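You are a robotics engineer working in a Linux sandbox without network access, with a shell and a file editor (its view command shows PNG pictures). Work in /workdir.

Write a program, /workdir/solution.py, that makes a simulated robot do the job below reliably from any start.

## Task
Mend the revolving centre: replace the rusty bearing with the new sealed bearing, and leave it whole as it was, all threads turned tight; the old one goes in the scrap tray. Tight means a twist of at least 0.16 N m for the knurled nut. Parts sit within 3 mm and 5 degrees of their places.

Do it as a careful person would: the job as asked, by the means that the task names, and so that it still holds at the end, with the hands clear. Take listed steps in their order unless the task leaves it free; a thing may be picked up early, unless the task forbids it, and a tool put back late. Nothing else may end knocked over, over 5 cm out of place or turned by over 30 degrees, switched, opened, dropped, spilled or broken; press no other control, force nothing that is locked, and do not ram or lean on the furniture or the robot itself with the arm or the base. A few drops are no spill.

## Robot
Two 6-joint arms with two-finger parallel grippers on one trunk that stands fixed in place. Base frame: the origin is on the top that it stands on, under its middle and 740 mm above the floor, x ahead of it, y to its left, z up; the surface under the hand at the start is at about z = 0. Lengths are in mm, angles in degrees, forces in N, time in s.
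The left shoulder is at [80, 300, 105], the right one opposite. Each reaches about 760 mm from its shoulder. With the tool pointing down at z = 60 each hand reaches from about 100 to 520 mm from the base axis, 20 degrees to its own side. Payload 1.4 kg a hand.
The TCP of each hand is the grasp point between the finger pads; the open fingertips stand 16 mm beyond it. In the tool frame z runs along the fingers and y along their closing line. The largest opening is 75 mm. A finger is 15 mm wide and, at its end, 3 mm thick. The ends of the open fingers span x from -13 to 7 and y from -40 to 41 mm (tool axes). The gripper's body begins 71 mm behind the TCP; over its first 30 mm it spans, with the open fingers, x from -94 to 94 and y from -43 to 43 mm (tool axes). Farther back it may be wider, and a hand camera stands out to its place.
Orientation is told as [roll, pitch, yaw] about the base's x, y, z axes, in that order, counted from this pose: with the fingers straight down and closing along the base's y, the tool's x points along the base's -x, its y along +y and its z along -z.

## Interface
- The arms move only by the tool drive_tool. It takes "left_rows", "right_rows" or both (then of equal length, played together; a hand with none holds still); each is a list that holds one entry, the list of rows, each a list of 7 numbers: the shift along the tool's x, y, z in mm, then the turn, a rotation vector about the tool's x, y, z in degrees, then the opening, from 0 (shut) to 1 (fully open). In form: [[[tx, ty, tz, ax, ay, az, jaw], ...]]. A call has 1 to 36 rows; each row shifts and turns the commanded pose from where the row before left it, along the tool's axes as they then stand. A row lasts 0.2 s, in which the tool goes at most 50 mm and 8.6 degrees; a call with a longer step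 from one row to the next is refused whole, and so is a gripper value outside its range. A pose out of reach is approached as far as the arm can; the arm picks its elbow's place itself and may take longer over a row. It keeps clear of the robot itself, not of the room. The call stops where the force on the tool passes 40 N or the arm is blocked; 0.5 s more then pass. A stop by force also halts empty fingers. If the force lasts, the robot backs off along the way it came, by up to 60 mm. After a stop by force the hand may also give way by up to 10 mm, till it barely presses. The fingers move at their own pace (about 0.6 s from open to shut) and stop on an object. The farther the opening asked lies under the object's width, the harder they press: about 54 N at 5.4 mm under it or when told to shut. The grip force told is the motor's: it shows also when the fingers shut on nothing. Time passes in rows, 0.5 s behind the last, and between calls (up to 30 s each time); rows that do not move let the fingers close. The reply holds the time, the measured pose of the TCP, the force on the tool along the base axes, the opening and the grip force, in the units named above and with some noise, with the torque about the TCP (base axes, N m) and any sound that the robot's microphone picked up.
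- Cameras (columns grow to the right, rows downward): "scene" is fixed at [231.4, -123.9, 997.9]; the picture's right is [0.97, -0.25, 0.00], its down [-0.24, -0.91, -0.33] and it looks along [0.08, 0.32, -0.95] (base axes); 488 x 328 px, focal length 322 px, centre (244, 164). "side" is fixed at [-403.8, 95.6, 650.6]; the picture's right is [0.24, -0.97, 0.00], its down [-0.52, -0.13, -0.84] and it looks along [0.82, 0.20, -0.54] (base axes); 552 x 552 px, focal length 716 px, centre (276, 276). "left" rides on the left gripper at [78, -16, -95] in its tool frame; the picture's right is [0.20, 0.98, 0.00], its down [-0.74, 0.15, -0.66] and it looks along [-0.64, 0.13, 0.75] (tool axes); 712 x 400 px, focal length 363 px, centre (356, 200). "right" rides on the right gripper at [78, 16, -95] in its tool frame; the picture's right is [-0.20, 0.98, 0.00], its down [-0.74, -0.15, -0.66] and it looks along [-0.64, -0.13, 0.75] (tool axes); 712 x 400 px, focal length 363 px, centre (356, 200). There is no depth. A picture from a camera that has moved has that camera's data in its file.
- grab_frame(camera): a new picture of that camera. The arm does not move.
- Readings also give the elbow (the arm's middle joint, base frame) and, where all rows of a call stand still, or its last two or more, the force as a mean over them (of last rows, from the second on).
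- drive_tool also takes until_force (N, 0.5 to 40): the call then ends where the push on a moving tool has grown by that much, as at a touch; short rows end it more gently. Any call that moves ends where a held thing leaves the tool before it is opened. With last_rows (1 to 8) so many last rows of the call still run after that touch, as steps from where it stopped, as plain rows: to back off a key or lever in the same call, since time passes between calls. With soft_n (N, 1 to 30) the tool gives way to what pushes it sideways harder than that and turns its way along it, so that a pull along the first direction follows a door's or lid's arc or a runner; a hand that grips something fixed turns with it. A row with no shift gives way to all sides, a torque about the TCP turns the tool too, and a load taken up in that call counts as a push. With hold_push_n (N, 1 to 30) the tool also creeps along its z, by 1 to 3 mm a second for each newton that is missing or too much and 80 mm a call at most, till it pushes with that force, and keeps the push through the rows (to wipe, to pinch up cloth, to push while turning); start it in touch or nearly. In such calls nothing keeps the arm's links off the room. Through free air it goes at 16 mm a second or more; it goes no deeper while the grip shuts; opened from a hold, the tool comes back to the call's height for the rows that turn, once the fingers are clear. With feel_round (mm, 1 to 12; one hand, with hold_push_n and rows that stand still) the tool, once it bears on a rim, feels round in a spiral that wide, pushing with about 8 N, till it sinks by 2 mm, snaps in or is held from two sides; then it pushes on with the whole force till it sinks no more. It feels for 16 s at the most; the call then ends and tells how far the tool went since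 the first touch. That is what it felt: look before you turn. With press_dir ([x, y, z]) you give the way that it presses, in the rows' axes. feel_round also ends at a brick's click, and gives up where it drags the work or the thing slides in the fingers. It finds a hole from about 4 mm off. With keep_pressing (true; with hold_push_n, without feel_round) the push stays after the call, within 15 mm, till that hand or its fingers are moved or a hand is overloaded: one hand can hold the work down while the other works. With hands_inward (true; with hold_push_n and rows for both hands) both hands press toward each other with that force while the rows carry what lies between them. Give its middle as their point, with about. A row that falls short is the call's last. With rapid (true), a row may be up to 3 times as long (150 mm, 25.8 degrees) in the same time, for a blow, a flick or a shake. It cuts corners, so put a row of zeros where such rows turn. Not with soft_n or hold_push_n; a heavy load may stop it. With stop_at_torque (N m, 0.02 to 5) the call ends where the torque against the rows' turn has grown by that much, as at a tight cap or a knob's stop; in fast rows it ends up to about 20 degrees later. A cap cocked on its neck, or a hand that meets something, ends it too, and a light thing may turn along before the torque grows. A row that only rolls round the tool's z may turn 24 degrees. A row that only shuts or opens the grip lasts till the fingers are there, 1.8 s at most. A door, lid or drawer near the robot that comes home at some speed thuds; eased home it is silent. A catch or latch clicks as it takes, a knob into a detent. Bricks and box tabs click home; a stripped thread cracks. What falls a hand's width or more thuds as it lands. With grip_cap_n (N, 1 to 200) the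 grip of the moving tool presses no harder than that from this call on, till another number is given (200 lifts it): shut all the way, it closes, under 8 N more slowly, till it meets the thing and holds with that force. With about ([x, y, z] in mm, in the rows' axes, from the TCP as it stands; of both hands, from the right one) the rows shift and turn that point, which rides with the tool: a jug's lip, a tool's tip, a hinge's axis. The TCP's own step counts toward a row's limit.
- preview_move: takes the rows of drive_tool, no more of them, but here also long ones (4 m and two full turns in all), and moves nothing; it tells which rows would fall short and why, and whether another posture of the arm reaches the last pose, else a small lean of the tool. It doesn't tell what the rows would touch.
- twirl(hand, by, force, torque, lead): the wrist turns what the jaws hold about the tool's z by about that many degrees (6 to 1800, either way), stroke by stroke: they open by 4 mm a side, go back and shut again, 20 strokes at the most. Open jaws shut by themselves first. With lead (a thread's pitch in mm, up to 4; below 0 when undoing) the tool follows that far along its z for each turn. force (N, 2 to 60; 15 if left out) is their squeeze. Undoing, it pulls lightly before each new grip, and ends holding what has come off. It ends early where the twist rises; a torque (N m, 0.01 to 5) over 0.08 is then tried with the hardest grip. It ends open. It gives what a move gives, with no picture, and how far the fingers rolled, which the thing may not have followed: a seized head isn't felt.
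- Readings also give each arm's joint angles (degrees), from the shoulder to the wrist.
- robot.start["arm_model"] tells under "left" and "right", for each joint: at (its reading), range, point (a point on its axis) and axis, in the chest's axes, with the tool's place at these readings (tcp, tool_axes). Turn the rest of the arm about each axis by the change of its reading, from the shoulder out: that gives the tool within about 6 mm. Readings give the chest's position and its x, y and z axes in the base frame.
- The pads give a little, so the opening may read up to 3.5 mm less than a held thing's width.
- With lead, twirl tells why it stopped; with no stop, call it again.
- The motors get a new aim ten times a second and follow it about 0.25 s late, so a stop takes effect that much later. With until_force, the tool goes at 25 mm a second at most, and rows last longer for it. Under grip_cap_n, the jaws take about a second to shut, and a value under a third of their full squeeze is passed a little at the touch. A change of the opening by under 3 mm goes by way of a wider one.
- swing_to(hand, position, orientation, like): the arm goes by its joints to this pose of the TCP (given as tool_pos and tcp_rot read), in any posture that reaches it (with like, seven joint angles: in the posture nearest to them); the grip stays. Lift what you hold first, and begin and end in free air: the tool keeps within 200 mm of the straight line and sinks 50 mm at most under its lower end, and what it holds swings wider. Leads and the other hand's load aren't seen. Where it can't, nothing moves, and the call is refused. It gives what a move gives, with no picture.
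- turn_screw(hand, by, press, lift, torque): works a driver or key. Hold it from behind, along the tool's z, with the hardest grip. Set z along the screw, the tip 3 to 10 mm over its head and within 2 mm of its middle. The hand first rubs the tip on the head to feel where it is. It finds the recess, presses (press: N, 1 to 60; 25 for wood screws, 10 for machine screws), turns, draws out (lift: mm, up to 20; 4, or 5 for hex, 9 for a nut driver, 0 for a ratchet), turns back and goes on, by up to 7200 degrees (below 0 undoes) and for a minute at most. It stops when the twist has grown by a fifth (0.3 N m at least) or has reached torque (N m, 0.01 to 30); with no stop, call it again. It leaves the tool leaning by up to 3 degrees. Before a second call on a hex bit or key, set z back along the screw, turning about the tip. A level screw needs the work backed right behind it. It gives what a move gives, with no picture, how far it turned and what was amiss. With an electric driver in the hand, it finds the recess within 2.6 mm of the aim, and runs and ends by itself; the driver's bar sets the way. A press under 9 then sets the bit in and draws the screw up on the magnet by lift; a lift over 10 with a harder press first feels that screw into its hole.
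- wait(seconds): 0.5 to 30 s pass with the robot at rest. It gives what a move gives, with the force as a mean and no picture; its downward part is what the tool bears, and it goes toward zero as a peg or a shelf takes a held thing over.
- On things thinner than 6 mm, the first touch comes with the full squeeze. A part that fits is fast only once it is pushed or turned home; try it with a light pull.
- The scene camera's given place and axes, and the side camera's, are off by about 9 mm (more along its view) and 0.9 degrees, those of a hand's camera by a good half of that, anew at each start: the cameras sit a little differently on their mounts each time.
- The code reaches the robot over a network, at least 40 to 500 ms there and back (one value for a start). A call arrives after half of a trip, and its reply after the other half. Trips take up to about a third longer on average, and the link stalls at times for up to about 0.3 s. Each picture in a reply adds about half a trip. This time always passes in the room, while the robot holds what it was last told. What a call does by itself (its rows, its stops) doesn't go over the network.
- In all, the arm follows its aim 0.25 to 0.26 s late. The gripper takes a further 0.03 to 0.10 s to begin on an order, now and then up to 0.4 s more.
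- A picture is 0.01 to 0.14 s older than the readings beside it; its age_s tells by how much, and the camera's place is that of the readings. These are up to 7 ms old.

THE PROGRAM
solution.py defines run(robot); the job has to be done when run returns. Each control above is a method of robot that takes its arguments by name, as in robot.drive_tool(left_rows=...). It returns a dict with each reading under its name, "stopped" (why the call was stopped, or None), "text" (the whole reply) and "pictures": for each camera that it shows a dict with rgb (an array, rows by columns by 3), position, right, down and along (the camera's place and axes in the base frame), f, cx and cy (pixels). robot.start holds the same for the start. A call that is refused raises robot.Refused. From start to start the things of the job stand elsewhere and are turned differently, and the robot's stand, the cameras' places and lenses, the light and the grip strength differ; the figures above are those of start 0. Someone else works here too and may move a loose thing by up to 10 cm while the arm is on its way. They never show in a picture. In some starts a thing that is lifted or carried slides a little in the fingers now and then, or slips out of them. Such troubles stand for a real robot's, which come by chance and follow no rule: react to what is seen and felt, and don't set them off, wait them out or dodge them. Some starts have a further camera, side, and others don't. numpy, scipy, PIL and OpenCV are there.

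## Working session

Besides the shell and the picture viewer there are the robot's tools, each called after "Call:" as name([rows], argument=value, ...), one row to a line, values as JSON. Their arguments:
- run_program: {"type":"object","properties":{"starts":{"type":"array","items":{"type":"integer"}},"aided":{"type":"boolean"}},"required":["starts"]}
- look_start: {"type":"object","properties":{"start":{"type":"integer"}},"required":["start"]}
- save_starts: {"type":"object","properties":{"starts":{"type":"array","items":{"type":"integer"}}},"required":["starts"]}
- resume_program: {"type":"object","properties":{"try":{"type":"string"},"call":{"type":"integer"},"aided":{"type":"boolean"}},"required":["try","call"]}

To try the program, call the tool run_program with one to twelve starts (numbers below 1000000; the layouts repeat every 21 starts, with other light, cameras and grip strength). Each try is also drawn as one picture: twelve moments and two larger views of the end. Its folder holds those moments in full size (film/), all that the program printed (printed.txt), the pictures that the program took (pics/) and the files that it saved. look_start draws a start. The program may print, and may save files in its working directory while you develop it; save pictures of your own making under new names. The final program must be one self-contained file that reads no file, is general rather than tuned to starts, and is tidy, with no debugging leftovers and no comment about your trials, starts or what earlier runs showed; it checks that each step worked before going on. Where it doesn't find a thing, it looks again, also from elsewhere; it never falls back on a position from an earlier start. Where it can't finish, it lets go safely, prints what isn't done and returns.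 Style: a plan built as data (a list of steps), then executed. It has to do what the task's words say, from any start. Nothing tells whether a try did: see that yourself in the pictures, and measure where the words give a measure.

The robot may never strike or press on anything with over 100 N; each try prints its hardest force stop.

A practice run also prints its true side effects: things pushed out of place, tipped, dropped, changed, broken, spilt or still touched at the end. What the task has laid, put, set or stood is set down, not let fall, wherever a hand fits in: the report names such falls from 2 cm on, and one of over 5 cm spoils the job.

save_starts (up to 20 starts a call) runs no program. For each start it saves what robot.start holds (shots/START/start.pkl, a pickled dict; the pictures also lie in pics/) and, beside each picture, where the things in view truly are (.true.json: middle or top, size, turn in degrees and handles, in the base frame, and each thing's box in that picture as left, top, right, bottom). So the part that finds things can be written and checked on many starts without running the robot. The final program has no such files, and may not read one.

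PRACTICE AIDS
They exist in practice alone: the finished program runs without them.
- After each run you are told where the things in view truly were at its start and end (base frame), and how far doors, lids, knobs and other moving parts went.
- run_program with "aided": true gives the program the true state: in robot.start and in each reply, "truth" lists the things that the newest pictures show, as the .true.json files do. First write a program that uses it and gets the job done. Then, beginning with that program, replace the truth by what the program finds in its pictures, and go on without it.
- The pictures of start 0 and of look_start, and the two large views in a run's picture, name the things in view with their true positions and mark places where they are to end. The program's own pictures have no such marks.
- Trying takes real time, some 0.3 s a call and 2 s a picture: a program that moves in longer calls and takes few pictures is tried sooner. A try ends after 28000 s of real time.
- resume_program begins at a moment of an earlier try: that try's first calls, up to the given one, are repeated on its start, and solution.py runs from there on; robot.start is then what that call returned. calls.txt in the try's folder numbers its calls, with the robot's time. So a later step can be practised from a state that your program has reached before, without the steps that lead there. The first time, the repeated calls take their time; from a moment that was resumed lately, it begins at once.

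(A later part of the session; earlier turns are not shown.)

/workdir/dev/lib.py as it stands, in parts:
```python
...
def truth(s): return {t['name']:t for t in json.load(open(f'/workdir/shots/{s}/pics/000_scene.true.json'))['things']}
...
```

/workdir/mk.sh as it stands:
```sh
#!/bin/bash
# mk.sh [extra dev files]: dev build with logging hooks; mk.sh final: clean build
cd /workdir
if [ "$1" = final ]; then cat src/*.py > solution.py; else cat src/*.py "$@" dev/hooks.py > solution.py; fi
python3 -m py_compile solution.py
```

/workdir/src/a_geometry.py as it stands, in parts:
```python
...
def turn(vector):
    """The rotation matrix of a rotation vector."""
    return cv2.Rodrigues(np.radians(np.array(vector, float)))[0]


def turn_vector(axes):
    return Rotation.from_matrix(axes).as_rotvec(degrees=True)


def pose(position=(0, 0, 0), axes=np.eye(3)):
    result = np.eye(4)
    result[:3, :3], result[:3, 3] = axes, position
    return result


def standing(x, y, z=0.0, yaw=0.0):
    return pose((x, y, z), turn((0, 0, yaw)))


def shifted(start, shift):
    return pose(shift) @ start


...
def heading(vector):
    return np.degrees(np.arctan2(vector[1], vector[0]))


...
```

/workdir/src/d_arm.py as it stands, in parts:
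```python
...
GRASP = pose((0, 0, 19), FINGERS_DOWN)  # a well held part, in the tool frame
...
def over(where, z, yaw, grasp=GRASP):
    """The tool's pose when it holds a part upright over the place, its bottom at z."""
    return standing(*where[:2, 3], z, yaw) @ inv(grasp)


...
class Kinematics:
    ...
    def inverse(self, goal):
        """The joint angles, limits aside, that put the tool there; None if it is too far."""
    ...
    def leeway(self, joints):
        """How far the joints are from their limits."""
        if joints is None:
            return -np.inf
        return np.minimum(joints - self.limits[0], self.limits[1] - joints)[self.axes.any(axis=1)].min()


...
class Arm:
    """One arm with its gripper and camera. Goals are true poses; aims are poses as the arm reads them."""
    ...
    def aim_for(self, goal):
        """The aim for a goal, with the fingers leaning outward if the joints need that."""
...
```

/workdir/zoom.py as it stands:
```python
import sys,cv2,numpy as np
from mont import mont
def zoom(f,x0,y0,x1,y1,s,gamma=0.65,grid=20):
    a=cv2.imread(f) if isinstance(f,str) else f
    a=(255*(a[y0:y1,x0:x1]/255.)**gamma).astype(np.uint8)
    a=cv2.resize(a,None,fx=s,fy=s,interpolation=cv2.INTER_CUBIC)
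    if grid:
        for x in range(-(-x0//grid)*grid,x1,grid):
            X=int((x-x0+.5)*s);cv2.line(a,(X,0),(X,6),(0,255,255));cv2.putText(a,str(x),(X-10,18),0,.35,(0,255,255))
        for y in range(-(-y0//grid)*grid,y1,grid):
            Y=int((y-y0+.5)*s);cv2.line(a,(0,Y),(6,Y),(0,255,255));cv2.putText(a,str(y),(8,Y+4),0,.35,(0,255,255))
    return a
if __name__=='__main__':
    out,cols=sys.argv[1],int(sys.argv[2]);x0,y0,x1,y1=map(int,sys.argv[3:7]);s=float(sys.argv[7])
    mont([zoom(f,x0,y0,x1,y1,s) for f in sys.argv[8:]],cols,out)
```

```bash
cd /workdir && cat src/b_shapes.py src/c_vision.py
```

```text
# ------------------------------------------------------------------ shapes
# A shape lists its edges as rows of point, tangent and tone. Seen from the eye
# an edge runs anticlockwise round its inner side; the tone tells how that side
# differs from the outer one. Its bulk is a set of points that enclose it.

ANY, DARK, BRIGHT, BLUE, NOT_BLUE = range(5)
TONES = np.array([[0, 0, 0], [-0.3, -0.75, -0.6], [0.58, 0.58, 0.58], [-0.8, -0.4, 1.0], [0.8, 0.4, -1.0]])


def rectangle(x, y, z):
    return [(x, y, z), (-x, y, z), (-x, -y, z), (x, -y, z)]


def line(a, b, count, tone=ANY):
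    a, b = np.array(a, float), np.array(b, float)
    share = (np.arange(count)[:, None] + 0.5) / count
    return np.c_[a + share * (b - a), np.tile([*(b - a) / norm(b - a), tone], (count, 1))]


def circle(radius, z, tone=ANY, x=0.0):
    count = int(8 + 2.2 * radius)
    angle = np.arange(count) * 2 * np.pi / count
    cos, sin, one = np.cos(angle), np.sin(angle), np.ones(count)
    return np.c_[x + radius * cos, radius * sin, z * one, -sin, cos, 0 * one, tone * one]


def box_outline(middle, half, radius, eye, tone, spacing=3.5):
    """The outline of a box whose edges are rounded by the radius."""
    half = np.array(half, float) - radius
    edges = []
    for along, one, other in ((0, 1, 2), (1, 2, 0), (2, 0, 1)):
        axis = np.eye(3)[along]
        for signs in ((1, 1), (1, -1), (-1, 1), (-1, -1)):
            corner = np.zeros(3)
            corner[[one, other]] = signs
            centre = middle + corner * half
            sight = (eye - centre) * (1 - axis)
            if sight[one] * signs[0] * sight[other] * signs[1] >= 0:
                continue
            out = np.zeros(3)
            out[[one, other]] = np.abs(sight[[other, one]]) * signs / norm(sight)
            way = axis * half * np.sign(sight[one] * out[other] - sight[other] * out[one])
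            centre = centre + radius * out
            edges.append(line(centre - way, centre + way, int(2 * half[along] / spacing) + 1, tone))
    return edges


class Round:
    """A turned part about its z axis, from the (z, radius) corners of its outside and bore."""

    def __init__(self, outside, bore, rims):
        self.outside, self.bore = np.array(outside, float), np.array(bore, float)
        self.height, self.radius = self.outside.max(axis=0)
        self.rims = [circle(*rim) for rim in rims]
        self.bulk = np.vstack([carry(standing(0, 0, 0, yaw), [(radius, 0, z) for z, radius in outside])
                               for yaw in range(0, 360, 30)])

    def holds(self, points, margin=0.0):
        radius, z = np.hypot(points[..., 0], points[..., 1]), points[..., 2]
        return ((z > self.outside[0, 0] - margin) & (z < self.height + margin)
                & (radius < np.interp(z, *self.outside.T) + margin)
                & (radius >= np.interp(z, *self.bore.T) - margin))

    def edges(self, eye):
        edges = list(self.rims)
        for (z0, r0), (z1, r1) in zip(self.outside, self.outside[1:]):
            if z1 - z0 < 5:
                continue
            cos = (r0 + (r1 - r0) * (eye[2] - z0) / (z1 - z0)) / (norm(eye[:2]) + 1e-9)
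            if abs(cos) < 0.95:
                for side in (1, -1):
                    angle = np.arctan2(eye[1], eye[0]) + side * np.arccos(cos)
                    out = np.array([np.cos(angle), np.sin(angle), 0])
                    ends = [r0 * out + z0 * UP, r1 * out + z1 * UP][::side]
                    edges.append(line(*ends, int((z1 - z0) / 3)))
        return np.vstack(edges)


class Foot:
    """The centre's block, with a bolted lug at each end."""
    BLOCK, ROUNDING = np.array([39.63, 34.62, 15.55]), 2.8
    LUGS = np.array([62.2, 11.8, 3.8])
    BOLT_X, BOLT_RADIUS, BOLT_TOP = 52.33, 4.62, 10.2
    bulk = rectangle(40, 35, 0) + rectangle(40, 35, 31) + rectangle(62, 12, 0) + rectangle(62, 12, 10)

    def holds(self, points, margin=0.0):
        beyond = np.abs(points - self.BLOCK[2] * UP) - (self.BLOCK - self.ROUNDING)
        return ((norm(np.maximum(beyond, 0), axis=-1) < self.ROUNDING + margin)
                | (np.abs(points - self.LUGS[2] * UP) < self.LUGS + margin).all(axis=-1))

    def edges(self, eye):
        return np.vstack(
            box_outline(self.BLOCK[2] * UP, self.BLOCK, self.ROUNDING, eye, DARK)
            + box_outline(self.LUGS[2] * UP, self.LUGS, 0.3, eye, DARK, 2.5)
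            + [circle(self.BOLT_RADIUS, self.BOLT_TOP, BRIGHT, x) for x in (self.BOLT_X, -self.BOLT_X)])


class Stack:
    """Shapes on one axis, each at its height."""

    def __init__(self, *layers):
        self.layers = layers

    def holds(self, points, margin=0.0):
        return np.any([shape.holds(points - z * UP, margin) for shape, z in self.layers], axis=0)

    def edges(self, eye):
        return np.vstack([shape.edges(eye - z * UP) + z * np.eye(7)[2] for shape, z in self.layers])


class Fingers:
    """Both fingers at an opening, in the tool frame."""
    FRONT, TIP, HEEL, SLOPE, FLARE = 6.5, 16.1, -5.4, 0.82, 0.5
    THICKNESS = np.array([(-50.0, 23.9), (-10.8, 7.55), (16.1, 2.76)])

    def __init__(self, opening):
        self.half = opening / 2

    def back(self, z):
        return self.HEEL - self.SLOPE * (self.TIP - z)

    def holds(self, points, margin=0.0):
        x, y, z = points[..., 0], np.abs(points[..., 1]) - self.half, points[..., 2]
        return ((z < self.TIP + margin) & (x < self.FRONT + margin) & (x > self.back(z) - margin)
                & (y > -margin) & (y < np.interp(z, *self.THICKNESS.T) + margin))

    def outline(self, side):
        corners = [(self.FRONT, self.half + thickness, z) for z, thickness in self.THICKNESS]
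        corners += [(self.FRONT, self.half, self.TIP), (self.HEEL, self.half, self.TIP),
                    (self.back(-25), self.half + self.FLARE, -25)]
        return (np.array(corners) * (1, side, 1))[::side]

    def edges(self, eye):
        return np.vstack([line(a, b, int(2 + 3 * np.sqrt(norm(b - a))), DARK) for side in (1, -1)
                          for a, b in zip(self.outline(side), self.outline(side)[1:])])


class Leaflet:
    """The leaflet's sloping sheet."""
    SHEET = [(210, 37, 265), (-210, 37, 265), (-210, -96, 2), (210, -96, 2)]
    SIDES = np.vstack([line(a, b, 36, BRIGHT) for a, b in zip(SHEET, SHEET[1:] + SHEET[:1])])
    bulk = SHEET + rectangle(210, 96, 0)

    def holds(self, points, margin=0.0):
        return np.zeros(points.shape[:-1], bool)

    def edges(self, eye):
        return self.SIDES


class Tray:
    HALF, FLOOR = np.array([75, 55]), 4.0
    bulk = rectangle(*HALF, 0) + rectangle(*HALF, 30)


def bearing(seal_tone, race_tone):
    return Round([(0, 21), (16, 21)], [(0, 10.43)],
                 [(21, 16), (21, 0), (17.8, 16, seal_tone), (13.47, 16, race_tone), (10.43, 16)])


FOOT, LEAFLET, TRAY = Foot(), Leaflet(), Tray()
SPINDLE = Round([(30, 15.7), (50.3, 15.7), (52, 13), (58, 13), (58.01, 10), (72, 10), (74, 8), (74.01, 6),
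                 (99, 6), (100, 4), (109.5, 4), (111, 2.9)], [(0, 0)],
                [(15.7, 50.3, BRIGHT), (2.9, 111)])
NUT = Round([(0, 8.5), (6.1, 8.5), (6.13, 12.8), (16, 12.8)], [(0, 4.32)], [(12.8, 16), (12.8, 6.13), (4.32, 16)])
CONE = Round([(0, 27.5), (21.8, 27.5), (40, 14.47)], [(15, 21.4), (15.01, 6.42)],
             [(27.5, 0), (27.5, 21.8), (14.47, 40), (6.42, 40)])
SEALED, RUSTY = bearing(BLUE, NOT_BLUE), bearing(DARK, BRIGHT)


# ------------------------------------------------------------------ vision

class Fit:
    """A shape fitted to a picture: its pose in the camera's frame and how well it fits."""

    def __init__(self, guess, placed, information, matched, seen):
        self.guess, self.pose, self.information = guess, placed, information
        self.score = matched / (seen + 10)


class View:
    """One picture, with the means to fit shapes to it.

    A fit varies a guess whose entries are standard normal beforehand; the
    function `place` turns the guess into the shape's pose in the camera's frame.
    """
    DIRECTIONS = 16
    RAY_STEPS = np.r_[0.8, 1.5:40:1.5, 40:150:3]

    def __init__(self, picture):
        self.rgb = np.asarray(picture["rgb"], np.float32)
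        self.size = np.array(self.rgb.shape[1::-1])
        self.focal, self.centre = picture["f"], np.array([picture["cx"], picture["cy"]]) - 0.5
        axes = np.column_stack([picture["right"], picture["down"], picture["along"]])
        self.pose = pose(picture["position"], Rotation.from_matrix(axes).as_matrix())
        level = np.median(self.rgb[: len(self.rgb) // 2, :, 1]) + 4
        image = cv2.GaussianBlur(110 * np.sqrt((self.rgb + 4) / level), (0, 0), 0.7)
        self.slopes = [cv2.Scharr(image, -1, *order, scale=1 / 32) for order in ((1, 0), (0, 1))]
        self.blockers = []
        self.responses = {}

    def pixels(self, points):
        """The pixels of points given in the camera's frame."""
        return self.focal * points[..., :2] / np.maximum(points[..., 2:], 1) + self.centre

    def project(self, points):
        return self.pixels(carry(inv(self.pose), points))

    def on_level(self, pixels, z):
        """Where the rays through the pixels meet the height z."""
        flat = (np.asarray(pixels, float) - self.centre) / self.focal
        rays = flat @ self.pose[:3, :2].T + self.pose[:3, 2]
        return self.pose[:3, 3] + rays * (z - self.pose[2, 3]) / np.minimum(rays[..., 2:], -1e-3)

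    def within(self, pixels, border=2):
        return ((pixels >= border) & (pixels <= self.size - 1 - border)).all(axis=-1)

    def visible(self, shape, placed, blockers=()):
        """The shape's edges that neither it nor a blocker hides."""
        eye = inv(placed)[:3, 3]
        edges = shape.edges(eye)
        rays = eye - edges[:, :3]
        rays /= norm(rays, axis=1, keepdims=True)
        path = edges[:, None, :3] + rays[:, None] * self.RAY_STEPS[:, None]
        hidden = shape.holds(path, -0.05)
        for blocker, where in blockers:
            hidden |= blocker.holds(carry(inv(where) @ placed, path), 1.0)
        return edges[~hidden.any(axis=1)]

    def blocked(self):
        """Which pixels show a blocker."""
        columns, rows = np.meshgrid(*(np.arange(2, size, 5) for size in self.size))
        rays = np.dstack([(np.dstack([columns, rows]) - self.centre) / self.focal, np.ones(rows.shape)])
        points = rays[:, :, None] * np.arange(40, 170, 3)[:, None]
        mask = np.zeros(rows.shape, np.uint8)
        for blocker, where in self.blockers:
            mask |= blocker.holds(carry(inv(where), points), 3.0).any(axis=-1)
        return cv2.resize(mask, self.rgb.shape[1::-1]) > 0

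    def drawn(self, edges, placed):
        """The pixels of the edges and their inward normals."""
        pixels = self.pixels(carry(placed, edges[:, :3]))
        along = self.pixels(carry(placed, edges[:, :3] + 0.1 * edges[:, 3:6])) - pixels
        return pixels, along[:, ::-1] * (1, -1) / (norm(along, axis=1, keepdims=True) + 1e-9)

    @staticmethod
    def strength(across, along, tones):
        """How much the colour slopes across and along an edge speak for it."""
        plain = norm(across, axis=-1) - norm(along, axis=-1)
        toned = (across * tones).sum(axis=-1) - np.abs((along * tones).sum(axis=-1))
        return np.maximum(np.where(tones.any(axis=-1), toned, plain), 0)

    def nearest_edges(self, pixels, normals, tones, reach):
        """The offset of the picture's edge along each normal, and its strength."""
        steps = np.arange(-reach - 0.5, reach + 0.6, 0.5)
        where = (pixels[:, None] + normals[:, None] * steps[:, None]).astype(np.float32)
        dx, dy = (cv2.remap(slope, where, None, cv2.INTER_CUBIC) for slope in self.slopes)
        nx, ny, tones = normals[:, :1, None], normals[:, 1:, None], TONES[tones.astype(int), None]
        across = dx * nx + dy * ny
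        profile = self.strength(across, 0 * across, tones)
        before, here, after = profile[:, :-2], profile[:, 1:-1], profile[:, 2:]
        strength = self.strength(across, dx * ny - dy * nx, tones)[:, 1:-1]
        strength = strength * ((here >= before) & (here > after))
        offsets = steps[1:-1] + 0.25 * (before - after) / np.minimum(before - 2 * here + after, -1e-6)
        merit = strength / (strength + 4) * np.exp(-(steps[1:-1] / reach) ** 2)
        best = np.arange(len(pixels)), merit.argmax(axis=1)
        return np.clip(offsets[best], -reach, reach), strength[best]

    def response(self, tone, direction):
        """A padded map of how well each pixel suits an edge of that tone and direction."""
        if (tone, direction) not in self.responses:
            angle = 2 * np.pi * direction / self.DIRECTIONS
            cos, sin, (dx, dy) = float(np.cos(angle)), float(np.sin(angle)), self.slopes
            strength = self.strength(dx * cos + dy * sin, dx * sin - dy * cos, np.float32(TONES[tone]))
            response = cv2.GaussianBlur(strength / (strength + 3), (0, 0), 1.0)
            self.responses[tone, direction] = response
        return self.responses[tone, direction]

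    def slide(self, edges, placed, reach):
        """The best shift of the drawn edges within reach pixels, and its merit."""
        pixels, normals = self.drawn(edges, placed)
        directions = np.round(heading(normals.T) / 360 * self.DIRECTIONS).astype(int) % self.DIRECTIONS
        total = np.zeros((2 * reach + 1, 2 * reach + 1), np.float32)
        corners = np.round(pixels).astype(int) - reach
        lows, highs = np.maximum(corners, 0), np.minimum(corners + len(total), self.size)
        for (x, y), (x0, y0), (x1, y1), tone, direction in zip(
                corners.tolist(), lows.tolist(), highs.tolist(), edges[:, 6], directions):
            if x1 > x0 and y1 > y0:
                total[y0 - y:y1 - y, x0 - x:x1 - x] += self.response(int(tone), direction)[y0:y1, x0:x1]
        _, merit, _, best = cv2.minMaxLoc(total)
        return np.array(best) - reach, merit / max(len(edges), 1)

    def motion(self, points, place, guess):
        """How the points' pixels change with each entry of the guess."""
        here = self.pixels(carry(place(guess), points))
        return np.stack([(self.pixels(carry(place(guess + step), points)) - here) / 1e-3
                         for step in 1e-3 * np.eye(len(guess))], axis=-1)

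    def refine(self, shape, place, guess, reaches=(5, 4, 3, 2, 2, 1.5, 1.5)):
        """Pull the shape's edges onto the picture's."""
        unit = np.eye(len(guess))
        for reach in reaches:
            edges = self.visible(shape, place(guess), self.blockers)
            edges = edges[self.within(self.drawn(edges, place(guess))[0])]
            if len(edges) < 12:
                return Fit(guess, place(guess), 0 * unit, 0, 0)
            pixels, normals = self.drawn(edges, place(guess))
            offsets, strength = self.nearest_edges(pixels, normals, edges[:, 6], reach)
            slope = np.einsum("ni,nik->nk", normals, self.motion(edges[:, :3], place, guess))
            trust, step = strength ** 2 / (strength ** 2 + 9), np.zeros(len(guess))
            for scale in (reach, reach / 2, reach / 3, reach / 4):
                weights = 2 * trust / (1 + ((offsets - slope @ step) / scale) ** 2)
                information = slope.T @ (weights[:, None] * slope)
                step = np.linalg.solve(information + unit, slope.T @ (weights * offsets) - guess)
            guess = guess + step
        matched = (np.abs(offsets - slope @ step) < 0.8) & (strength > 1.2)
        return Fit(guess, place(guess), information, matched.sum(), len(edges))

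    def find(self, shape, place, guesses, reach, kept=4):
        """Slide the shape over the picture from each guess, and refine the most promising."""
        trials = []
        for guess in guesses:
            edges = self.visible(shape, place(guess))
            shift, merit = self.slide(edges, place(guess), reach)
            trials.append((merit, guess, edges[::3, :3], shift))
        fits = [self.refine(shape, place, guesses[0])]
        for _, guess, points, shift in sorted(trials, key=lambda trial: -trial[0])[:kept]:
            goal = self.pixels(carry(place(guess), points)) + shift
            for _ in range(3):
                slope = self.motion(points, place, guess).reshape(-1, len(guess)) / 4
                miss = (goal - self.pixels(carry(place(guess), points))).ravel() / 4
                guess = guess + np.linalg.solve(slope.T @ slope + np.eye(len(guess)), slope.T @ miss - guess)
            fits.append(self.refine(shape, place, guess))
        return max(fits, key=lambda fit: fit.score - 0.003 * fit.guess @ fit.guess)


def scattered(count, spread):
    """Guesses to search from: the expected one, then others with that spread."""
    guesses = np.random.default_rng(0).normal(size=(count, len(spread))) * spread
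    guesses[0] = 0
    return guesses
```

```bash
cd /workdir && cat src/c_wmap.py; cat dev/d7.py; cat dev/e8.py; ls runs
```

```text
class Overview:
    """A picture sorted by colour and laid out over the table, to tell roughly where things are."""
    CELL = 3.0
    GRID = np.stack(np.meshgrid(np.arange(-60, 800, CELL), np.arange(-780, 780, CELL), indexing="ij"), axis=-1)
    # Each thing's colour, the height at which it shows, its inner and outer radius, and where table follows.
    LOOKS = {FOOT: ("dark", 35, 0, 36, 68), NUT: ("black", 12, 0, 11, 20), CONE: ("dark", 26, 0, 23, 38),
             SEALED: ("steel", 16, 12, 20, 27), RUSTY: ("rust", 12, 10, 19, 29)}

    def __init__(self, view):
        self.view = view
        red, green, blue = np.moveaxis(np.log(cv2.GaussianBlur(view.rgb, (0, 0), 0.6) + 8), -1, 0)
        teal, bluish, light = green - red, blue - green, (red + green + blue) / 3
        bare = (teal > 0.6 * np.percentile(teal, 90)) & (np.abs(bluish) < 0.35)
        if not bare.any():
            bare = ~bare
        teal_share = teal / max(np.median(teal[bare]), 0.1)
        bluish, light = bluish - np.median(bluish[bare]), light - np.median(light[bare])
        orange, seal = ramp(teal, -0.3, -0.5), ramp(bluish, 0.1, 0.25) * ramp(light, -0.5, -0.2)
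        table = ramp(teal_share, 0.35, 0.65) * (1 - seal) * ramp(light, -1.1, -0.7)
        other = (1 - table) * (1 - orange)
        self.colours = {"table": table, "orange": orange, "rust": ramp(teal, -0.05, -0.25),
                        "dark": np.maximum(other * ramp(light, 0.5, 0.2), ramp(light, -0.15, -0.4)),
                        "black": ramp(light, -0.35, -0.7),
                        "steel": other * ramp(light, -0.6, -0.25), "bright": other * ramp(light, -0.1, 0.25),
                        "thing": 1 - table}
        blocked = view.blocked()
        for colour in self.colours.values():
            colour[blocked] = 0

    def at(self, colour, points):
        """How much of that colour shows at the points; one half outside the picture."""
        pixels = self.view.project(points).astype(np.float32)
        return cv2.remap(self.colours[colour], pixels, None, cv2.INTER_LINEAR, borderValue=0.5)

    def layer(self, colour, z):
        points = np.dstack([self.GRID, np.full(self.GRID.shape[:2], z)])
        return self.at(colour, points), self.view.within(self.view.project(points), 0)

    def ring_mean(self, layer, inner, outer):
        span = np.arange(-int(outer / self.CELL), int(outer / self.CELL) + 1) * self.CELL
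        radius = np.hypot(span[:, None], span)
        ring = np.float32((radius >= inner) & (radius <= outer))
        return cv2.filter2D(layer, -1, ring / ring.sum())

    def spots(self, thing, count):
        """The places whose colours suit the thing best, each with its merit."""
        colour, z, inner, outer, clear = self.LOOKS[thing]
        (own, shown), (table, _) = self.layer(colour, z), self.layer("table", z)
        merit = shown * self.ring_mean(own, inner, outer) * self.ring_mean(table, clear, clear + 10)
        for _ in range(count):
            best = np.unravel_index(merit.argmax(), merit.shape)
            if merit[best] > 0.2:
                yield float(merit[best]), self.GRID[best]
            merit[norm(self.GRID - self.GRID[best], axis=-1) < 1.3 * clear] = 0

    def on_table(self, fit):
        """The fitted pose, moved along the line of sight onto the table."""
        where = self.view.pose @ fit.pose
        return pose(self.view.on_level(self.view.project(where[:3, 3]), 0), where[:3, :3])

    def candidates(self, thing, shape, yaws=(0,), count=10):
        """The poses at which the thing may stand, each with its merit, the best first."""
        found, guesses = [], np.outer(yaws, (0, 0, 0, 1 / 180))
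        for merit, spot in self.spots(thing, count):
            def place(guess):
                return inv(self.view.pose) @ standing(*(*spot, 0, 0) + guess * (30, 30, 8, 180))

            reach = 0.7 * self.LOOKS[thing][4] * self.view.focal / max(place(guesses[0])[2, 3], 150)
            fit = self.view.find(shape, place, guesses, int(reach), kept=2)
            found.append((fit.score * merit ** 0.5, self.on_table(fit)))
        return sorted(found, key=lambda candidate: -candidate[0])

    def bare(self, where):
        """Whether nothing but table shows round the place."""
        things, shown = self.layer("thing", 8)
        return (things * shown)[norm(self.GRID - where[:2, 3], axis=-1) < 48].mean() < 0.04

    def tray(self):
        """The tray's pose, or None."""
        (orange, _), (table, _) = self.layer("orange", 15), self.layer("table", 15)
        span = np.arange(-36, 37) * self.CELL
        cells = np.stack(np.meshgrid(span, span, indexing="ij"), axis=-1)
        trials = []
        for yaw in range(0, 180, 6):
            inside = ramp((np.abs(cells @ turn((0, 0, yaw))[:2, :2]) - TRAY.HALF).max(axis=-1), 14, -6)
            _, merit, _, (column, row) = cv2.minMaxLoc(cv2.filter2D(orange - table, -1, inside / inside.sum()))
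            trials.append((merit, *self.GRID[row, column], 0, yaw))
        merit, *best = max(trials)
        return standing(*best) if merit > 0.2 else None

    def leaflet(self):
        """The pose of the leaflet, whose sheet faces the robot, or None."""
        cells = self.GRID[::7, ::7].reshape(-1, 2)
        rim = LEAFLET.SIDES[::2, :3]
        middle = rim.mean(axis=0)
        trials = []
        for yaw in range(-180, 1, 6):
            inner, outer = (np.c_[cells, np.zeros(len(cells))][:, None]
                            + carry(standing(0, 0, 0, yaw), middle + scale * (rim - middle)) for scale in (0.9, 1.12))
            merit = (self.at("bright", inner) * (1 + self.at("table", outer) - self.at("bright", outer))
                     - self.at("table", inner)).mean(axis=1)
            trials.append((merit.max(), *cells[merit.argmax()], yaw))
        _, x, y, yaw = max(trials)
        fit = self.view.find(
            LEAFLET, lambda guess: inv(self.view.pose) @ standing(*(x, y, 0, yaw) + guess * (20, 20, 15, 4)),
            scattered(30, (0, 0, 1, 1)), 12)
        return self.on_table(fit) if fit.score > 0.25 else None


from lib import *
for s in range(40):
    d=start(s);T=truth(s)
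    class R: start=d
    t=time.time();j=Job(R);j.note_things(Overview(View(d['pictures']['scene'])))
    e=lambda k,n:(j.places[k][:2,3]-T[n]['centre'][:2]).round() if k in j.places else None
    out=[s,e(LEAFLET,'leaflet'),e(TRAY,'scrap tray'),e(SEALED,'sealed bearing'),round(time.time()-t,1)]
    t=time.time()
    for a in j.arms:
        az=80*np.sign(a.root[1,3])
        try: g=j.room.route(a,a.root@standing(0,0,0,az)@standing(200,0),az);out.append(round(j.room.clearance(a,g)))
        except Setback as x: out.append(str(x))
    P=lambda n:standing(*T[n]['centre'][:2],0,T[n]['yaw'])
    j.places.update({LEAFLET:P('leaflet'),TRAY:P('scrap tray'),SEALED:P('sealed bearing'),FOOT:P('cone head'),SPINDLE:P('cone head')})
    a=j.arms[0];C=P('cone head')
    out+=['swing',round(j.room.clearance(a,[over(C,100,a.azimuth(C)+y) for y in range(-90,91,30)],SPINDLE)),round(j.room.clearance(a,[over(C,58,a.azimuth(C))],SPINDLE))]
    for p in (NUT,CONE): j.places[p]=j.room.free_spot([a]);out.append(j.places[p][:2,3])
    for p in (NUT,CONE,SEALED,TRAY):
        w=j.places[p];b=a if apart(w,a.root)<430 else j.nearest_arm(w)
        try:
            y=j.room.best_yaw(b,w,p);out.append((round(y-b.azimuth(w)),round(j.room.clearance(b,[over(w,z,y) for z in(0,45,90,136)],p))))
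        except Setback as x: out.append(str(x))
    print(*out,round(time.time()-t,1),flush=True)
def run(robot):
    r=robot.r
    a=Arm(robot,'left');side='left'
    for az in (-90,-75,-60,-45,45,80):
      for R in (120,135,150,175,200,250,300):
        out=''
        for z in (0,136):
            for t in range(-90,91,30):
                B=a.root@standing(0,0,0,az)
                try: aims=[a.aim]+[a.aim_for(g) for g in (over(a.root@standing(220,0),130,t),over(a.root@standing(0,0,0,az*.6)@standing(max(R,170),0),130,t+az*.6),over(B@standing(R,0),130,t+az),over(B@standing(R,0),z,t+az))]
                except Setback: out+='?';continue
                rows=[np.r_[(s:=inv(p)@q)[:3,3],turn_vector(s[:3,:3]),1].tolist() for p,q in zip(aims,aims[1:])]
                x=r.preview_move(**{side+'_rows':[rows]})
                out+='#' if 'body' in x['text'] else 'x' if 'short' in x['text'] else '.'
            out+=' '
        print(az,R,out)
    print(x)
003_start0
004_start0
004_start1
005_start0
006_start0
007_start0
008_start0
009_start0
010_start0
011_start0
012_start0
012_start1
012_start12
012_start3
013_start3
014_start3
```

```bash
cd /workdir && grep -v '^$' runs/014_start3/printed.txt | cut -c1-700 | head -60; echo ----; grep -v '^$' runs/013_start3/printed.txt | cut -c1-500 | head -20
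```

```text
-90 120 ####### ....... 
-90 135 ####.## ....... 
-90 150 ####.## ....... 
-90 175 .#.#... ....... 
-90 200 ####... ....... 
-90 250 ####### #.#.... 
-90 300 ####### ##..... 
-75 120 ####.## ....... 
-75 135 ####.## ....... 
-75 150 ####..# ....... 
-75 175 ....... ....... 
-75 200 ....... ....... 
-75 250 ....... ....... 
-75 300 .#..... ....... 
-60 120 ####.## ....... 
-60 135 ####..# ....... 
-60 150 ####... ....... 
-60 175 ....... ....... 
-60 200 ....... ....... 
-60 250 ....... ....... 
-60 300 ....... ....... 
-45 120 ####.## ....... 
-45 135 ####... ....... 
-45 150 ..##... ....... 
-45 175 ....... ....... 
-45 200 ....... ....... 
-45 250 ....... ....... 
-45 300 ....... ....... 
45 120 ####### ....... 
45 135 ..##.## ....... 
45 150 ..##... ....... 
45 175 ....... ....... 
45 200 ....... ....... 
45 250 ....... ....... 
45 300 ....... ....... 
80 120 ####### ....... 
80 135 ####.## ....... 
80 150 #.##.## ....... 
80 175 ....... ....... 
80 200 ....... ....... 
80 250 ....... ....... 
80 300 ....... ....... 
{'stopped': None, 'text': 'every row is in reach', 'every row is in reach': '', 'truth': [{'name': 'sealed bearing', 'centre': [123.0, -179.0, 8.0], 'size': [42.0, 42.0, 16.0], 'yaw': 45.0, 'tilt': 0, 'foot_top_z': [0.0, 16.0]}, {'name': 'cone head', 'centre': [265.0, 50.0, 79.0], 'size': [55.0, 55.0, 40.0], 'yaw': -90.0, 'tilt': 0, 'foot_top_z': [59.0, 99.0]}, {'name': 'knurled nut', 'centre': [265.0, 50.0, 108.0], 'size': [26.0, 26.0, 16.0], 'yaw': -90.0, 'tilt': 0, 'foot_top_z': [100.0, 116.0]}, {'name': 'scrap', 'top': [261.0, 283.0, 4.0], 'size': [144.0, 104.0], 'yaw': -59.0}, {'name': 'scrap tray', 'centre': [261.0, 283.0, 15.0], 'size': [150.0, 110.0, 30.0], 'yaw': -59.0, 'tilt': 0, '
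cpu 10 views 1
----
left
{'stopped': None, 'text': "left hand would fall short: row 2 (row 2: the arm would meet the robot's body; short by 46.0 mm and 0.0 degrees; no clear posture reaches the last pose from here)", 'left hand would fall short': "row 2 (row 2: the arm would meet the robot's body; short by 46.0 mm and 0.0 degrees; no clear posture reaches the last pose from here)", 'pictures': {}}
90 0 #############
90 58 #######..####
90 136 ???......#???
100 0 #########.###
100 58 #######..####
100 136 ??.........??
110 0 ########..###
110 58 ###.###...###
110 136 ?...........?
{'stopped': None, 'text': "left hand would fall short: row 2 (row 2: the arm would meet the robot's body; short by 12.0 mm and 0.0 degrees; no clear posture reaches the last pose from here; it does with the tool turned by [0.0, 15.0, 0.0] degrees about the base axes)", 'left hand would fall short': "row 2 (row 2: the arm would meet the robot's body; short by 12.0 mm and 0.0 degrees; no clear posture reaches the last pose from here; it does with the tool turned by [0.0, 15.0, 0.0] degrees about t
120 0 ##.#####...##
{'stopped': None, 'text': "left hand would fall short: row 2 (row 2: the arm would meet the robot's body; short by 4.0 mm and 0.0 degrees; no clear posture reaches the last pose from here; it does with the tool turned by [-13.0, 7.0, 0.0] degrees about the base axes)", 'left hand would fall short': "row 2 (row 2: the arm would meet the robot's body; short by 4.0 mm and 0.0 degrees; no clear posture reaches the last pose from here; it does with the tool turned by [-13.0, 7.0, 0.0] degrees about t
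120 58 ....###.....#
120 136 .............
130 0 ....####....#
130 58 .............
130 136 .............
{'stopped': None, 'text': "left hand would fall short: row 2 (row 2: the arm would meet the robot's body; short by 17.0 mm and 0.0 degrees; no clear posture reaches the last pose from here; it does with the tool turned by [-13.0, 7.0, 0.0] degrees about the base axes)", 'left hand would fall short': "row 2 (row 2: the arm would meet the robot's body; short by 17.0 mm and 0.0 degrees; no clear posture reaches the last pose from here; it does with the tool turned by [-13.0, 7.0, 0.0] degrees about
```

```bash
cd /workdir/dev && cat lib.py ov.py && python3 - <<'E'
from lib import *
for s in range(21):
    T=truth(s)
    def f(n):
        p=np.array(T[n]['centre'][:2]);o=[]
        for r in ((60,300),(60,-300)):
            d=p-r;o.append(f'{norm(d):.0f}@{heading(d):.0f}')
        return f'{p.round()} L{o[0]} R{o[1]}'
    print(s,'C',f('cone head'),'| B',f('sealed bearing'),'| T',f('scrap tray'))
E
```

```text
import os;os.environ['OMP_NUM_THREADS']='1'
import sys,json,glob,pickle,time
sys.path[:0]=['/workdir']
for _f in sorted(glob.glob('/workdir/src/*.py')): exec(compile(open(_f).read(),_f,'exec'))
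from zoom import zoom,mont
np.set_printoptions(precision=2,suppress=True,linewidth=200)
def pic(f):
    j=json.load(open(f[:-4]+'.json'));j['rgb']=cv2.imread(f)[...,::-1].copy();return j
def start(s): return pickle.load(open(f'/workdir/shots/{s}/start.pkl','rb'))
def truth(s): return {t['name']:t for t in json.load(open(f'/workdir/shots/{s}/pics/000_scene.true.json'))['things']}
def overlay(v,items,w=260,h=230,s=2.,label=None):
    pts=[]
    for shape,T in items:
        e=v.visible(shape,T,[b for b in v.blockers if b[0] is not shape]);uv,n=v.drawn(e,T);k=v.within(uv)
        if k.sum()==0: continue
        d,g=v.nearest_edges(uv[k],n[k],e[k,6],1.5);pts+=list(zip(uv[k],(abs(d)<.8)&(g>1.2)))
    uv=np.array([p[0] for p in pts]) if pts else v.centre[None];c=(uv.min(0)+uv.max(0))/2;W,H=v.size;w=min(w,W);h=min(h,H)
    x0,y0=int(np.clip(c[0]-w/2,0,W-w)),int(np.clip(c[1]-h/2,0,H-h));a=zoom(v.rgb[...,::-1],x0,y0,x0+w,y0+h,s,grid=0)
    for q,ok in pts: cv2.circle(a,tuple(int(z*8) for z in (q-[x0,y0]+.5)*s-.5),6,(0,255,0) if ok else (0,0,255),-1,cv2.LINE_AA,3)
    if label: cv2.putText(a,str(label),(3,14),0,.45,(0,255,255),1,cv2.LINE_AA)
    return a
def bundle(obs,D,build,fixed=(),reaches=(3,3,2,2,1.5,1.5,1.5),sig=3):
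    """obs: dicts with view, place, guess, key; build(D,key)->shape. Refines the sizes D with all poses."""
    names=[k for k in D if k not in fixed];D0=dict(D)
    for reach in reaches:
        H=np.eye(len(names))/sig**2;b=-np.array([D[k]-D0[k] for k in names])/sig**2;sc=[]
        for o in obs:
            v,place=o['view'],o['place'];shape=build(D,o.get('key'))
            f=v.refine(shape,place,o['guess'],(reach,reach));g=o['guess']=f.guess;T=f.pose;o['fit']=f;sc.append(f.score)
            eye=inv(T)[:3,3];all_=shape.edges(eye);e=v.visible(shape,T,v.blockers);e=e[v.within(v.drawn(e,T)[0])]
            uv,n=v.drawn(e,T);d,s=v.nearest_edges(uv,n,e[:,6],reach)
            w=2*s**2/(s**2+9)/(1+(d/reach*3)**2)
            A=np.einsum('ni,nik->nk',n,v.motion(e[:,:3],place,g));B=[]
            from scipy.spatial import cKDTree
            for k in names:
                e2=build({**D,k:D[k]+1e-3},o.get('key')).edges(eye);dist,i=cKDTree(e2).query(e)
                B.append(((v.pixels(carry(T,e2[i,:3]))-uv)*n).sum(1)/1e-3*(dist<.1))
            B=np.array(B).T;K=inv(A.T@(w[:,None]*A)+np.eye(len(g)));C=B.T@(w[:,None]*A)
            H+=B.T@(w[:,None]*B)-C@K@C.T;b+=B.T@(w*d)-C@K@(A.T@(w*d)-g)
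        for k,x in zip(names,np.linalg.solve(H,b)): D[k]+=x
    print('score',np.mean(sc).round(3),np.min(sc).round(3),' '.join(f'{k}={D[k]:.2f}({s:.2f})' for k,s in zip(names,np.sqrt(np.diag(inv(H))))))
# ov.py run fit# ... : overlays of logged fits;  vN = whole picture
from lib import *
def unpack(p): return Fingers(p[1]) if p[0]=='F' else Stack(*[(unpack(a),z) for a,z in p[1]]) if p[0]=='S' else globals()[p[1]]
def fits(run): return pickle.load(open(f'/workdir/runs/{run}/fits.pkl','rb'))
def image(run,n):
    f=f'/workdir/runs/{run}/v/{n}.png'
    return cv2.imread(f)
def view(run,f):
    v=View({**f['pic'],'rgb':image(run,f['n'])[...,::-1]});v.pose=f['cam'];v.blockers=[(unpack(a),T) for a,T in f['blockers']];return v
if __name__=='__main__':
    ims=[]
    for a in sys.argv[1:]:
        if 'start' in a: run=a;L=fits(run)
        elif a[0]=='v': im=image(run,a[1:]);ims.append(zoom(im,0,0,*im.shape[1::-1],min(520/im.shape[1],460/im.shape[0]),.8,0))
        else: f=L[int(a)];ims.append(overlay(view(run,f),[(unpack(f['shape']),f['pose'])],label=f"{run} #{a} {f['name']} {f['score']:.2f}"))
    mont(ims,min(3,len(ims)),'/workdir/v/m.png')
0 C [293. 131.] L288@-36 R490@62 | B [240. 224.] L195@-23 R554@71 | T [401. 318.] L341@3 R706@61
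1 C [364. 202.] L319@-18 R587@59 | B [229. 244.] L178@-18 R570@73 | T [460. 441.] L424@19 R842@62
2 C [265. 250.] L211@-14 R587@70 | B [345. 157.] L319@-27 R539@58 | T [332. 455.] L313@30 R803@70
3 C [265.  50.] L323@-51 R406@60 | B [ 123. -179.] L483@-83 R136@62 | T [261. 283.] L202@-5 R617@71
4 C [265. 250.] L211@-14 R587@70 | B [215.  98.] L255@-53 R427@69 | T [188. 511.] L247@59 R821@81
5 C [265. 200.] L228@-26 R540@68 | B [256.  93.] L285@-47 R439@63 | T [292. 488.] L299@39 R821@74
6 C [265. 300.] L205@0 R634@71 | B [286.  70.] L322@-46 R434@59 | T [276. 518.] L307@45 R846@75
7 C [364. 202.] L319@-18 R587@59 | B [244. 167.] L227@-36 R502@68 | T [506. 325.] L447@3 R768@54
8 C [265. 250.] L211@-14 R587@70 | B [87. 52.] L249@-84 R353@86 | T [151. 469.] L192@62 R774@83
9 C [215. 300.] L155@0 R620@76 | B [124.  56.] L252@-75 R362@80 | T [201. 588.] L321@64 R899@81
10 C [265. 300.] L205@0 R634@71 | B [333. 234.] L281@-14 R600@63 | T [293. 503.] L309@41 R836@74
11 C [265. 250.] L211@-14 R587@70 | B [170. 200.] L149@-42 R512@78 | T [152. 483.] L205@63 R788@83
12 C [215. 300.] L155@0 R620@76 | B [149. 217.] L122@-43 R525@80 | T [267. 547.] L322@50 R872@76
13 C [293. 131.] L288@-36 R490@62 | B [196. 122.] L224@-53 R443@72 | T [534. 289.] L474@-1 R756@51
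14 C [265. 250.] L211@-14 R587@70 | B [335.   0.] L407@-47 R407@47 | T [288. 488.] L296@40 R820@74
15 C [293. 131.] L288@-36 R490@62 | B [188.  92.] L244@-58 R412@72 | T [436. 339.] L378@6 R741@60
16 C [265. 200.] L228@-26 R540@68 | B [242.  65.] L297@-52 R408@63 | T [302. 455.] L287@33 R793@72
17 C [265. 300.] L205@0 R634@71 | B [345. 202.] L301@-19 R577@60 | T [307. 539.] L344@44 R875@74
18 C [265. 250.] L211@-14 R587@70 | B [ 95. 125.] L178@-79 R426@85 | T [214. 405.] L186@34 R722@78
19 C [265. 300.] L205@0 R634@71 | B [305. 129.] L299@-35 R494@60 | T [141. 539.] L252@71 R843@84
20 C [265. 200.] L228@-26 R540@68 | B [325. 122.] L319@-34 R498@58 | T [242. 386.] L201@25 R710@75
```

```bash
cd /workdir && grep -h -o "{'.*" runs/012_*/printed.txt | cut -c1-200 | sed -E 's/[0-9.]+/N/g' | sort | uniq -c | sort -rn | head; grep -c "out of reach" runs/012_*/printed.txt; grep -rh "joints allow" runs/*/printed.txt | head -3 | cut -c1-600; head -c 1500 runs/012_start12/printed.txt; ls runs/012_start12; grep -n "fit#" runs/012_start12/printed.txt | head
```

```text
     60 {'right hand out of reach, approached as far as the arm can': "row N (row N: the arm would meet the robot's body; short by N mm and N degrees)"}
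runs/012_start0/printed.txt:0
runs/012_start1/printed.txt:0
runs/012_start12/printed.txt:0
runs/012_start3/printed.txt:60
left joints allow a turn about the tool's z of: [120.0, -120.0]
dict_keys(['stopped', 'text', 't', 'left_tool_pos', 'left_tcp_rot', 'left_ft_force', 'left_wrist_torque', 'left_grip_width', 'left_grasp_force', 'left_joint angles', 'left_elbow', 'right_tool_pos', 'right_tcp_rot', 'right_ft_force', 'right_wrist_torque', 'right_grip_width', 'right_grasp_force', 'right_joint angles', 'right_elbow', "left joints allow a turn about the tool's z of", 'chest position', 'chest axes', 'truth', 'pictures'])
left joints allow a turn about the tool's z of: [210.0, -40.0]
    candidates v3 SEALED ((0.24 [151.1 191.4   0. ]@40) (0.16 [ 47.9 205.1   0. ]@-50) (0.15 [417.2 573.7   0. ]@-14))
    fit#0 v3 leaflet LEAFLET 0.70 g [-1.2 -1.   3.9 -1. ] 
    leaflet v3  [490.3 369.1   0. ]@-94
    tray v3  [273. 519.   0.]@120
  c1 t3 l rise<travel 1 [387.3 220.4 148.7] [-0.6 -0.4 -0.3] F [4.  0.2 1.2] Tz -0.03 w 75.1 0.0 
  c2 t9 l travel<withdraw 27 [ 92.8 489.9 153.4] [ 0.5  1.  80.1] F [-0.5 -3.1 -1.7] Tz 0.06 w 75.1 0.1 
  c3 t10 r rise<travel 3 [ 398.6 -294.2  144.5] [ 0.5 -0.9 -0.2] F [ 0.2 -1.  -2.2] Tz 0.02 w 75.1 0.0 
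  c4 t11 r rise<travel 1 [ 396.4 -294.2  155. ] [ 0.6 -2.5 -0.2] F [-1.3 -0.1 -1.6] Tz -0.05 w 75.1 0.0 
  c5 t17 r travel<withdraw 25 [  93.6 -492.7  153.1] [ -0.2   0.7 -80.3] F [ 1.1  3.6 -1.6] Tz -0.05 w 75.1 0.0 
      TRUE sealed bearing [149.0, 217.0, 8.0] 0 159.0
      TRUE cone head [215.0, 300.0, 79.0] 0 -90.0
      TRUE knurled nut [215.0, 300.0, 108.0] 0 -90.0
      TRUE scrap tray [267.0, 547.0, 15.0] 0 -60.0
      TRUE leaflet [484.0, 408.0, 133.0] 0 -94.0
      TRUE red tape gun [189.0, -906.0, 29.0] 0 10.0
    candidates v4 SEALED ((0.20 [ 95.7 545.8   0. ]@23) (0.19 [239.8 185.9   0. ]@-5) (0.18 [ 89.4 486.1   0. ]@10))
    fit#1 v4 leaflet LEAFLET 0.77 g [ 0.8  0.2 -0.2  0.6] 
    leaflet v4  [501.1 379.    0. ]@-94
    tray v4  [273. 519.   0.]@120
    candidates v4 FOOT ((0.38 [  5.8 -17.2   0. ]@-91) (0.31 [  57.  -266.3    0. ]@-89) (0.25 [  57.  -266.7   -0. ]@-89))
  c7 t26 r travel<withdraw 4 [  93.6 -4calls.txt
film
film.png
fits.pkl
pics
printed.txt
solution.py
v
2:    fit#0 v3 leaflet LEAFLET 0.70 g [-1.2 -1.   3.9 -1. ] 
17:    fit#1 v4 leaflet LEAFLET 0.77 g [ 0.8  0.2 -0.2  0.6] 
26:    fit#2 v7 calibrate Fingers 0.91 g [-0.6  0.4 -0.9 -0.1  0.4  1.2] 
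31:    fit#3 v9 sight FOOT+CONE+NUT 0.72 g [-0.  -1.   0.1 -0.3 -0.6 -3.3] 
34:    fit#4 v10 sight FOOT+CONE+NUT 0.67 g [ 0.1 -0.2 -0.3  0.   0.1 -0.1] 
38:    fit#5 v11 sight FOOT+SPINDLE+RUSTY+CONE 0.67 g [ 0.3 -0.1 -0.7  0.1  0.2  0. ] 
40:    fit#6 v11 see NUT 0.72 g [ 0.3 -0.2 -0. ] z 99.1
44:    fit#7 v12 sight FOOT+SPINDLE+RUSTY+CONE 0.43 g [-0.4  0.9 -0.3  1.1  1.7  2.6] 
46:    fit#8 v12 sight FOOT+SPINDLE+RUSTY+CONE 0.43 g [ 0.1  0.6 -0.3  0.3  0.5 -0. ] 
51:    fit#9 v13 sight FOOT+SPINDLE+RUSTY+CONE 0.65 g [ 0.4 -0.2 -0.5 -0.1  0.2 -0. ] 
```

```bash
cd /workdir && cat > dev/e9.py <<'E'
def run(robot):
    r=robot.r
    for side,az in (('left',-43),('left',40),('right',62)):
      a=Arm(robot,side);B=a.root@standing(0,0,0,az)
      for R in (80,95,110,125,140,155,170):
        out=''
        for z in (-8,25,55,90):
            for t in (-30,0,30):
                res='--'
                for tilt in range(0,41,5):
                    G=B@standing(R,0,z)@pose((0,0,0),turn((0,tilt,0)))@standing(0,0,0,t)@inv(GRASP)
                    if a.kinematics.leeway(a.kinematics.inverse(G))<2: continue
                    aims=[a.aim]+[a.aim_for(g) for g in (over(a.root@standing(220,0),130,t),over(B@standing(220,0),100,t+az),shifted(G,B[:3,0]*(200-R)))]+[G]
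                    rows=[np.r_[(s:=inv(p)@q)[:3,3],turn_vector(s[:3,:3]),1].tolist() for p,q in zip(aims,aims[1:])]
                    x=r.preview_move(**{side+'_rows':[rows]})
                    if 'row 4' not in x['text'] and '4 (' not in x['text']: res=f'{tilt:2d}';break
                out+=res+' '
            out+='| '
        print(side,az,R,out)
E
./mk.sh dev/e9.py
```

```text
(no output)
```

Call:
run_program(starts=[12], aided=true)

```text
start 12: the program ran to its end; ended at 57 s after 706 calls; force stops 0; side effects: none; picture: runs/015_start12/film.png
truly, at the start (base frame, mm): sealed bearing middle [149.0, 217.0, 8.0], turned 159.0 degrees; cone head middle [215.0, 300.0, 79.0], turned -90.0 degrees; knurled nut middle [215.0, 300.0, 108.0], turned -90.0 degrees; scrap top [267.0, 547.0, 4.0], turned -60.0 degrees; leaflet middle [484.0, 408.0, 133.0], turned -94.0 degrees; scrap tray middle [267.0, 547.0, 15.0], turned -60.0 degrees
truly, at the end (base frame, mm): sealed bearing middle [149.0, 217.0, 8.0], turned 159.0 degrees; cone head middle [215.0, 300.0, 79.0], turned -90.0 degrees; knurled nut middle [215.0, 300.0, 108.0], turned -90.0 degrees; scrap top [267.0, 547.0, 4.0], turned -60.0 degrees; leaflet middle [484.0, 408.0, 133.0], turned -94.0 degrees; scrap tray middle [267.0, 547.0, 15.0], turned -60.0 degrees
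```

```bash
cd /workdir && grep -v '^$' runs/015_start12/printed.txt | cut -c1-200; cd dev; python3 ov.py 012_start12 v3 v4 v9
```

```text
left -43 80 -- 40 10 | -- --  5 | 20 --  5 | -- 10 -- | 
left -43 95 35 30  5 | -- 30  0 | 10 20  0 |  0  0  0 | 
left -43 110 25 25  0 | 15 20  0 |  5 10  0 |  0  0  0 | 
left -43 125 15 20  0 | 10 15  0 |  0  5  0 |  0  0  0 | 
left -43 140 10 10  0 |  5 10  0 |  0  0  0 |  0  0  0 | 
left -43 155  0  5  0 |  0  0  0 |  0  0  0 |  0  0  0 | 
left -43 170  0  0  0 |  0  0  0 |  0  0  0 |  0  0  0 | 
left 40 80 35 40 -- | 30 -- -- | 15 --  5 | -- 10 15 | 
left 40 95 30 30 30 | 25 25 -- | 10 20  5 |  0  5  0 | 
left 40 110 20 25 10 | 15 20  0 |  5 10  0 |  0  0  0 | 
left 40 125 15 20  0 | 10 15  0 |  0  5  0 |  0  0  0 | 
left 40 140 10 10  0 |  5 10  0 |  0  0  0 |  0  0  0 | 
left 40 155  0  5  0 |  0  0  0 |  0  0  0 |  0  0  0 | 
left 40 170  0  0  0 |  0  0  0 |  0  0  0 |  0  0  0 | 
right 62 80 20 40 -- | 40 -- -- | -- -- 20 | -- 10 -- | 
right 62 95 10 30 -- |  0 -- -- |  0 -- 15 |  0  0  0 | 
right 62 110  0 25 40 |  0 20 -- |  0 10  5 |  0  0  0 | 
right 62 125  0 20 20 |  0 15 40 |  0  5  0 |  0  0  0 | 
right 62 140  0 10 10 |  0 10  5 |  0  0  0 |  0  0  0 | 
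right 62 155  0  5  5 |  0  0  0 |  0  0  0 |  0  0  0 | 
right 62 170  0  0  0 |  0  0  0 |  0  0  0 |  0  0  0 | 
cpu 8 views 3
```

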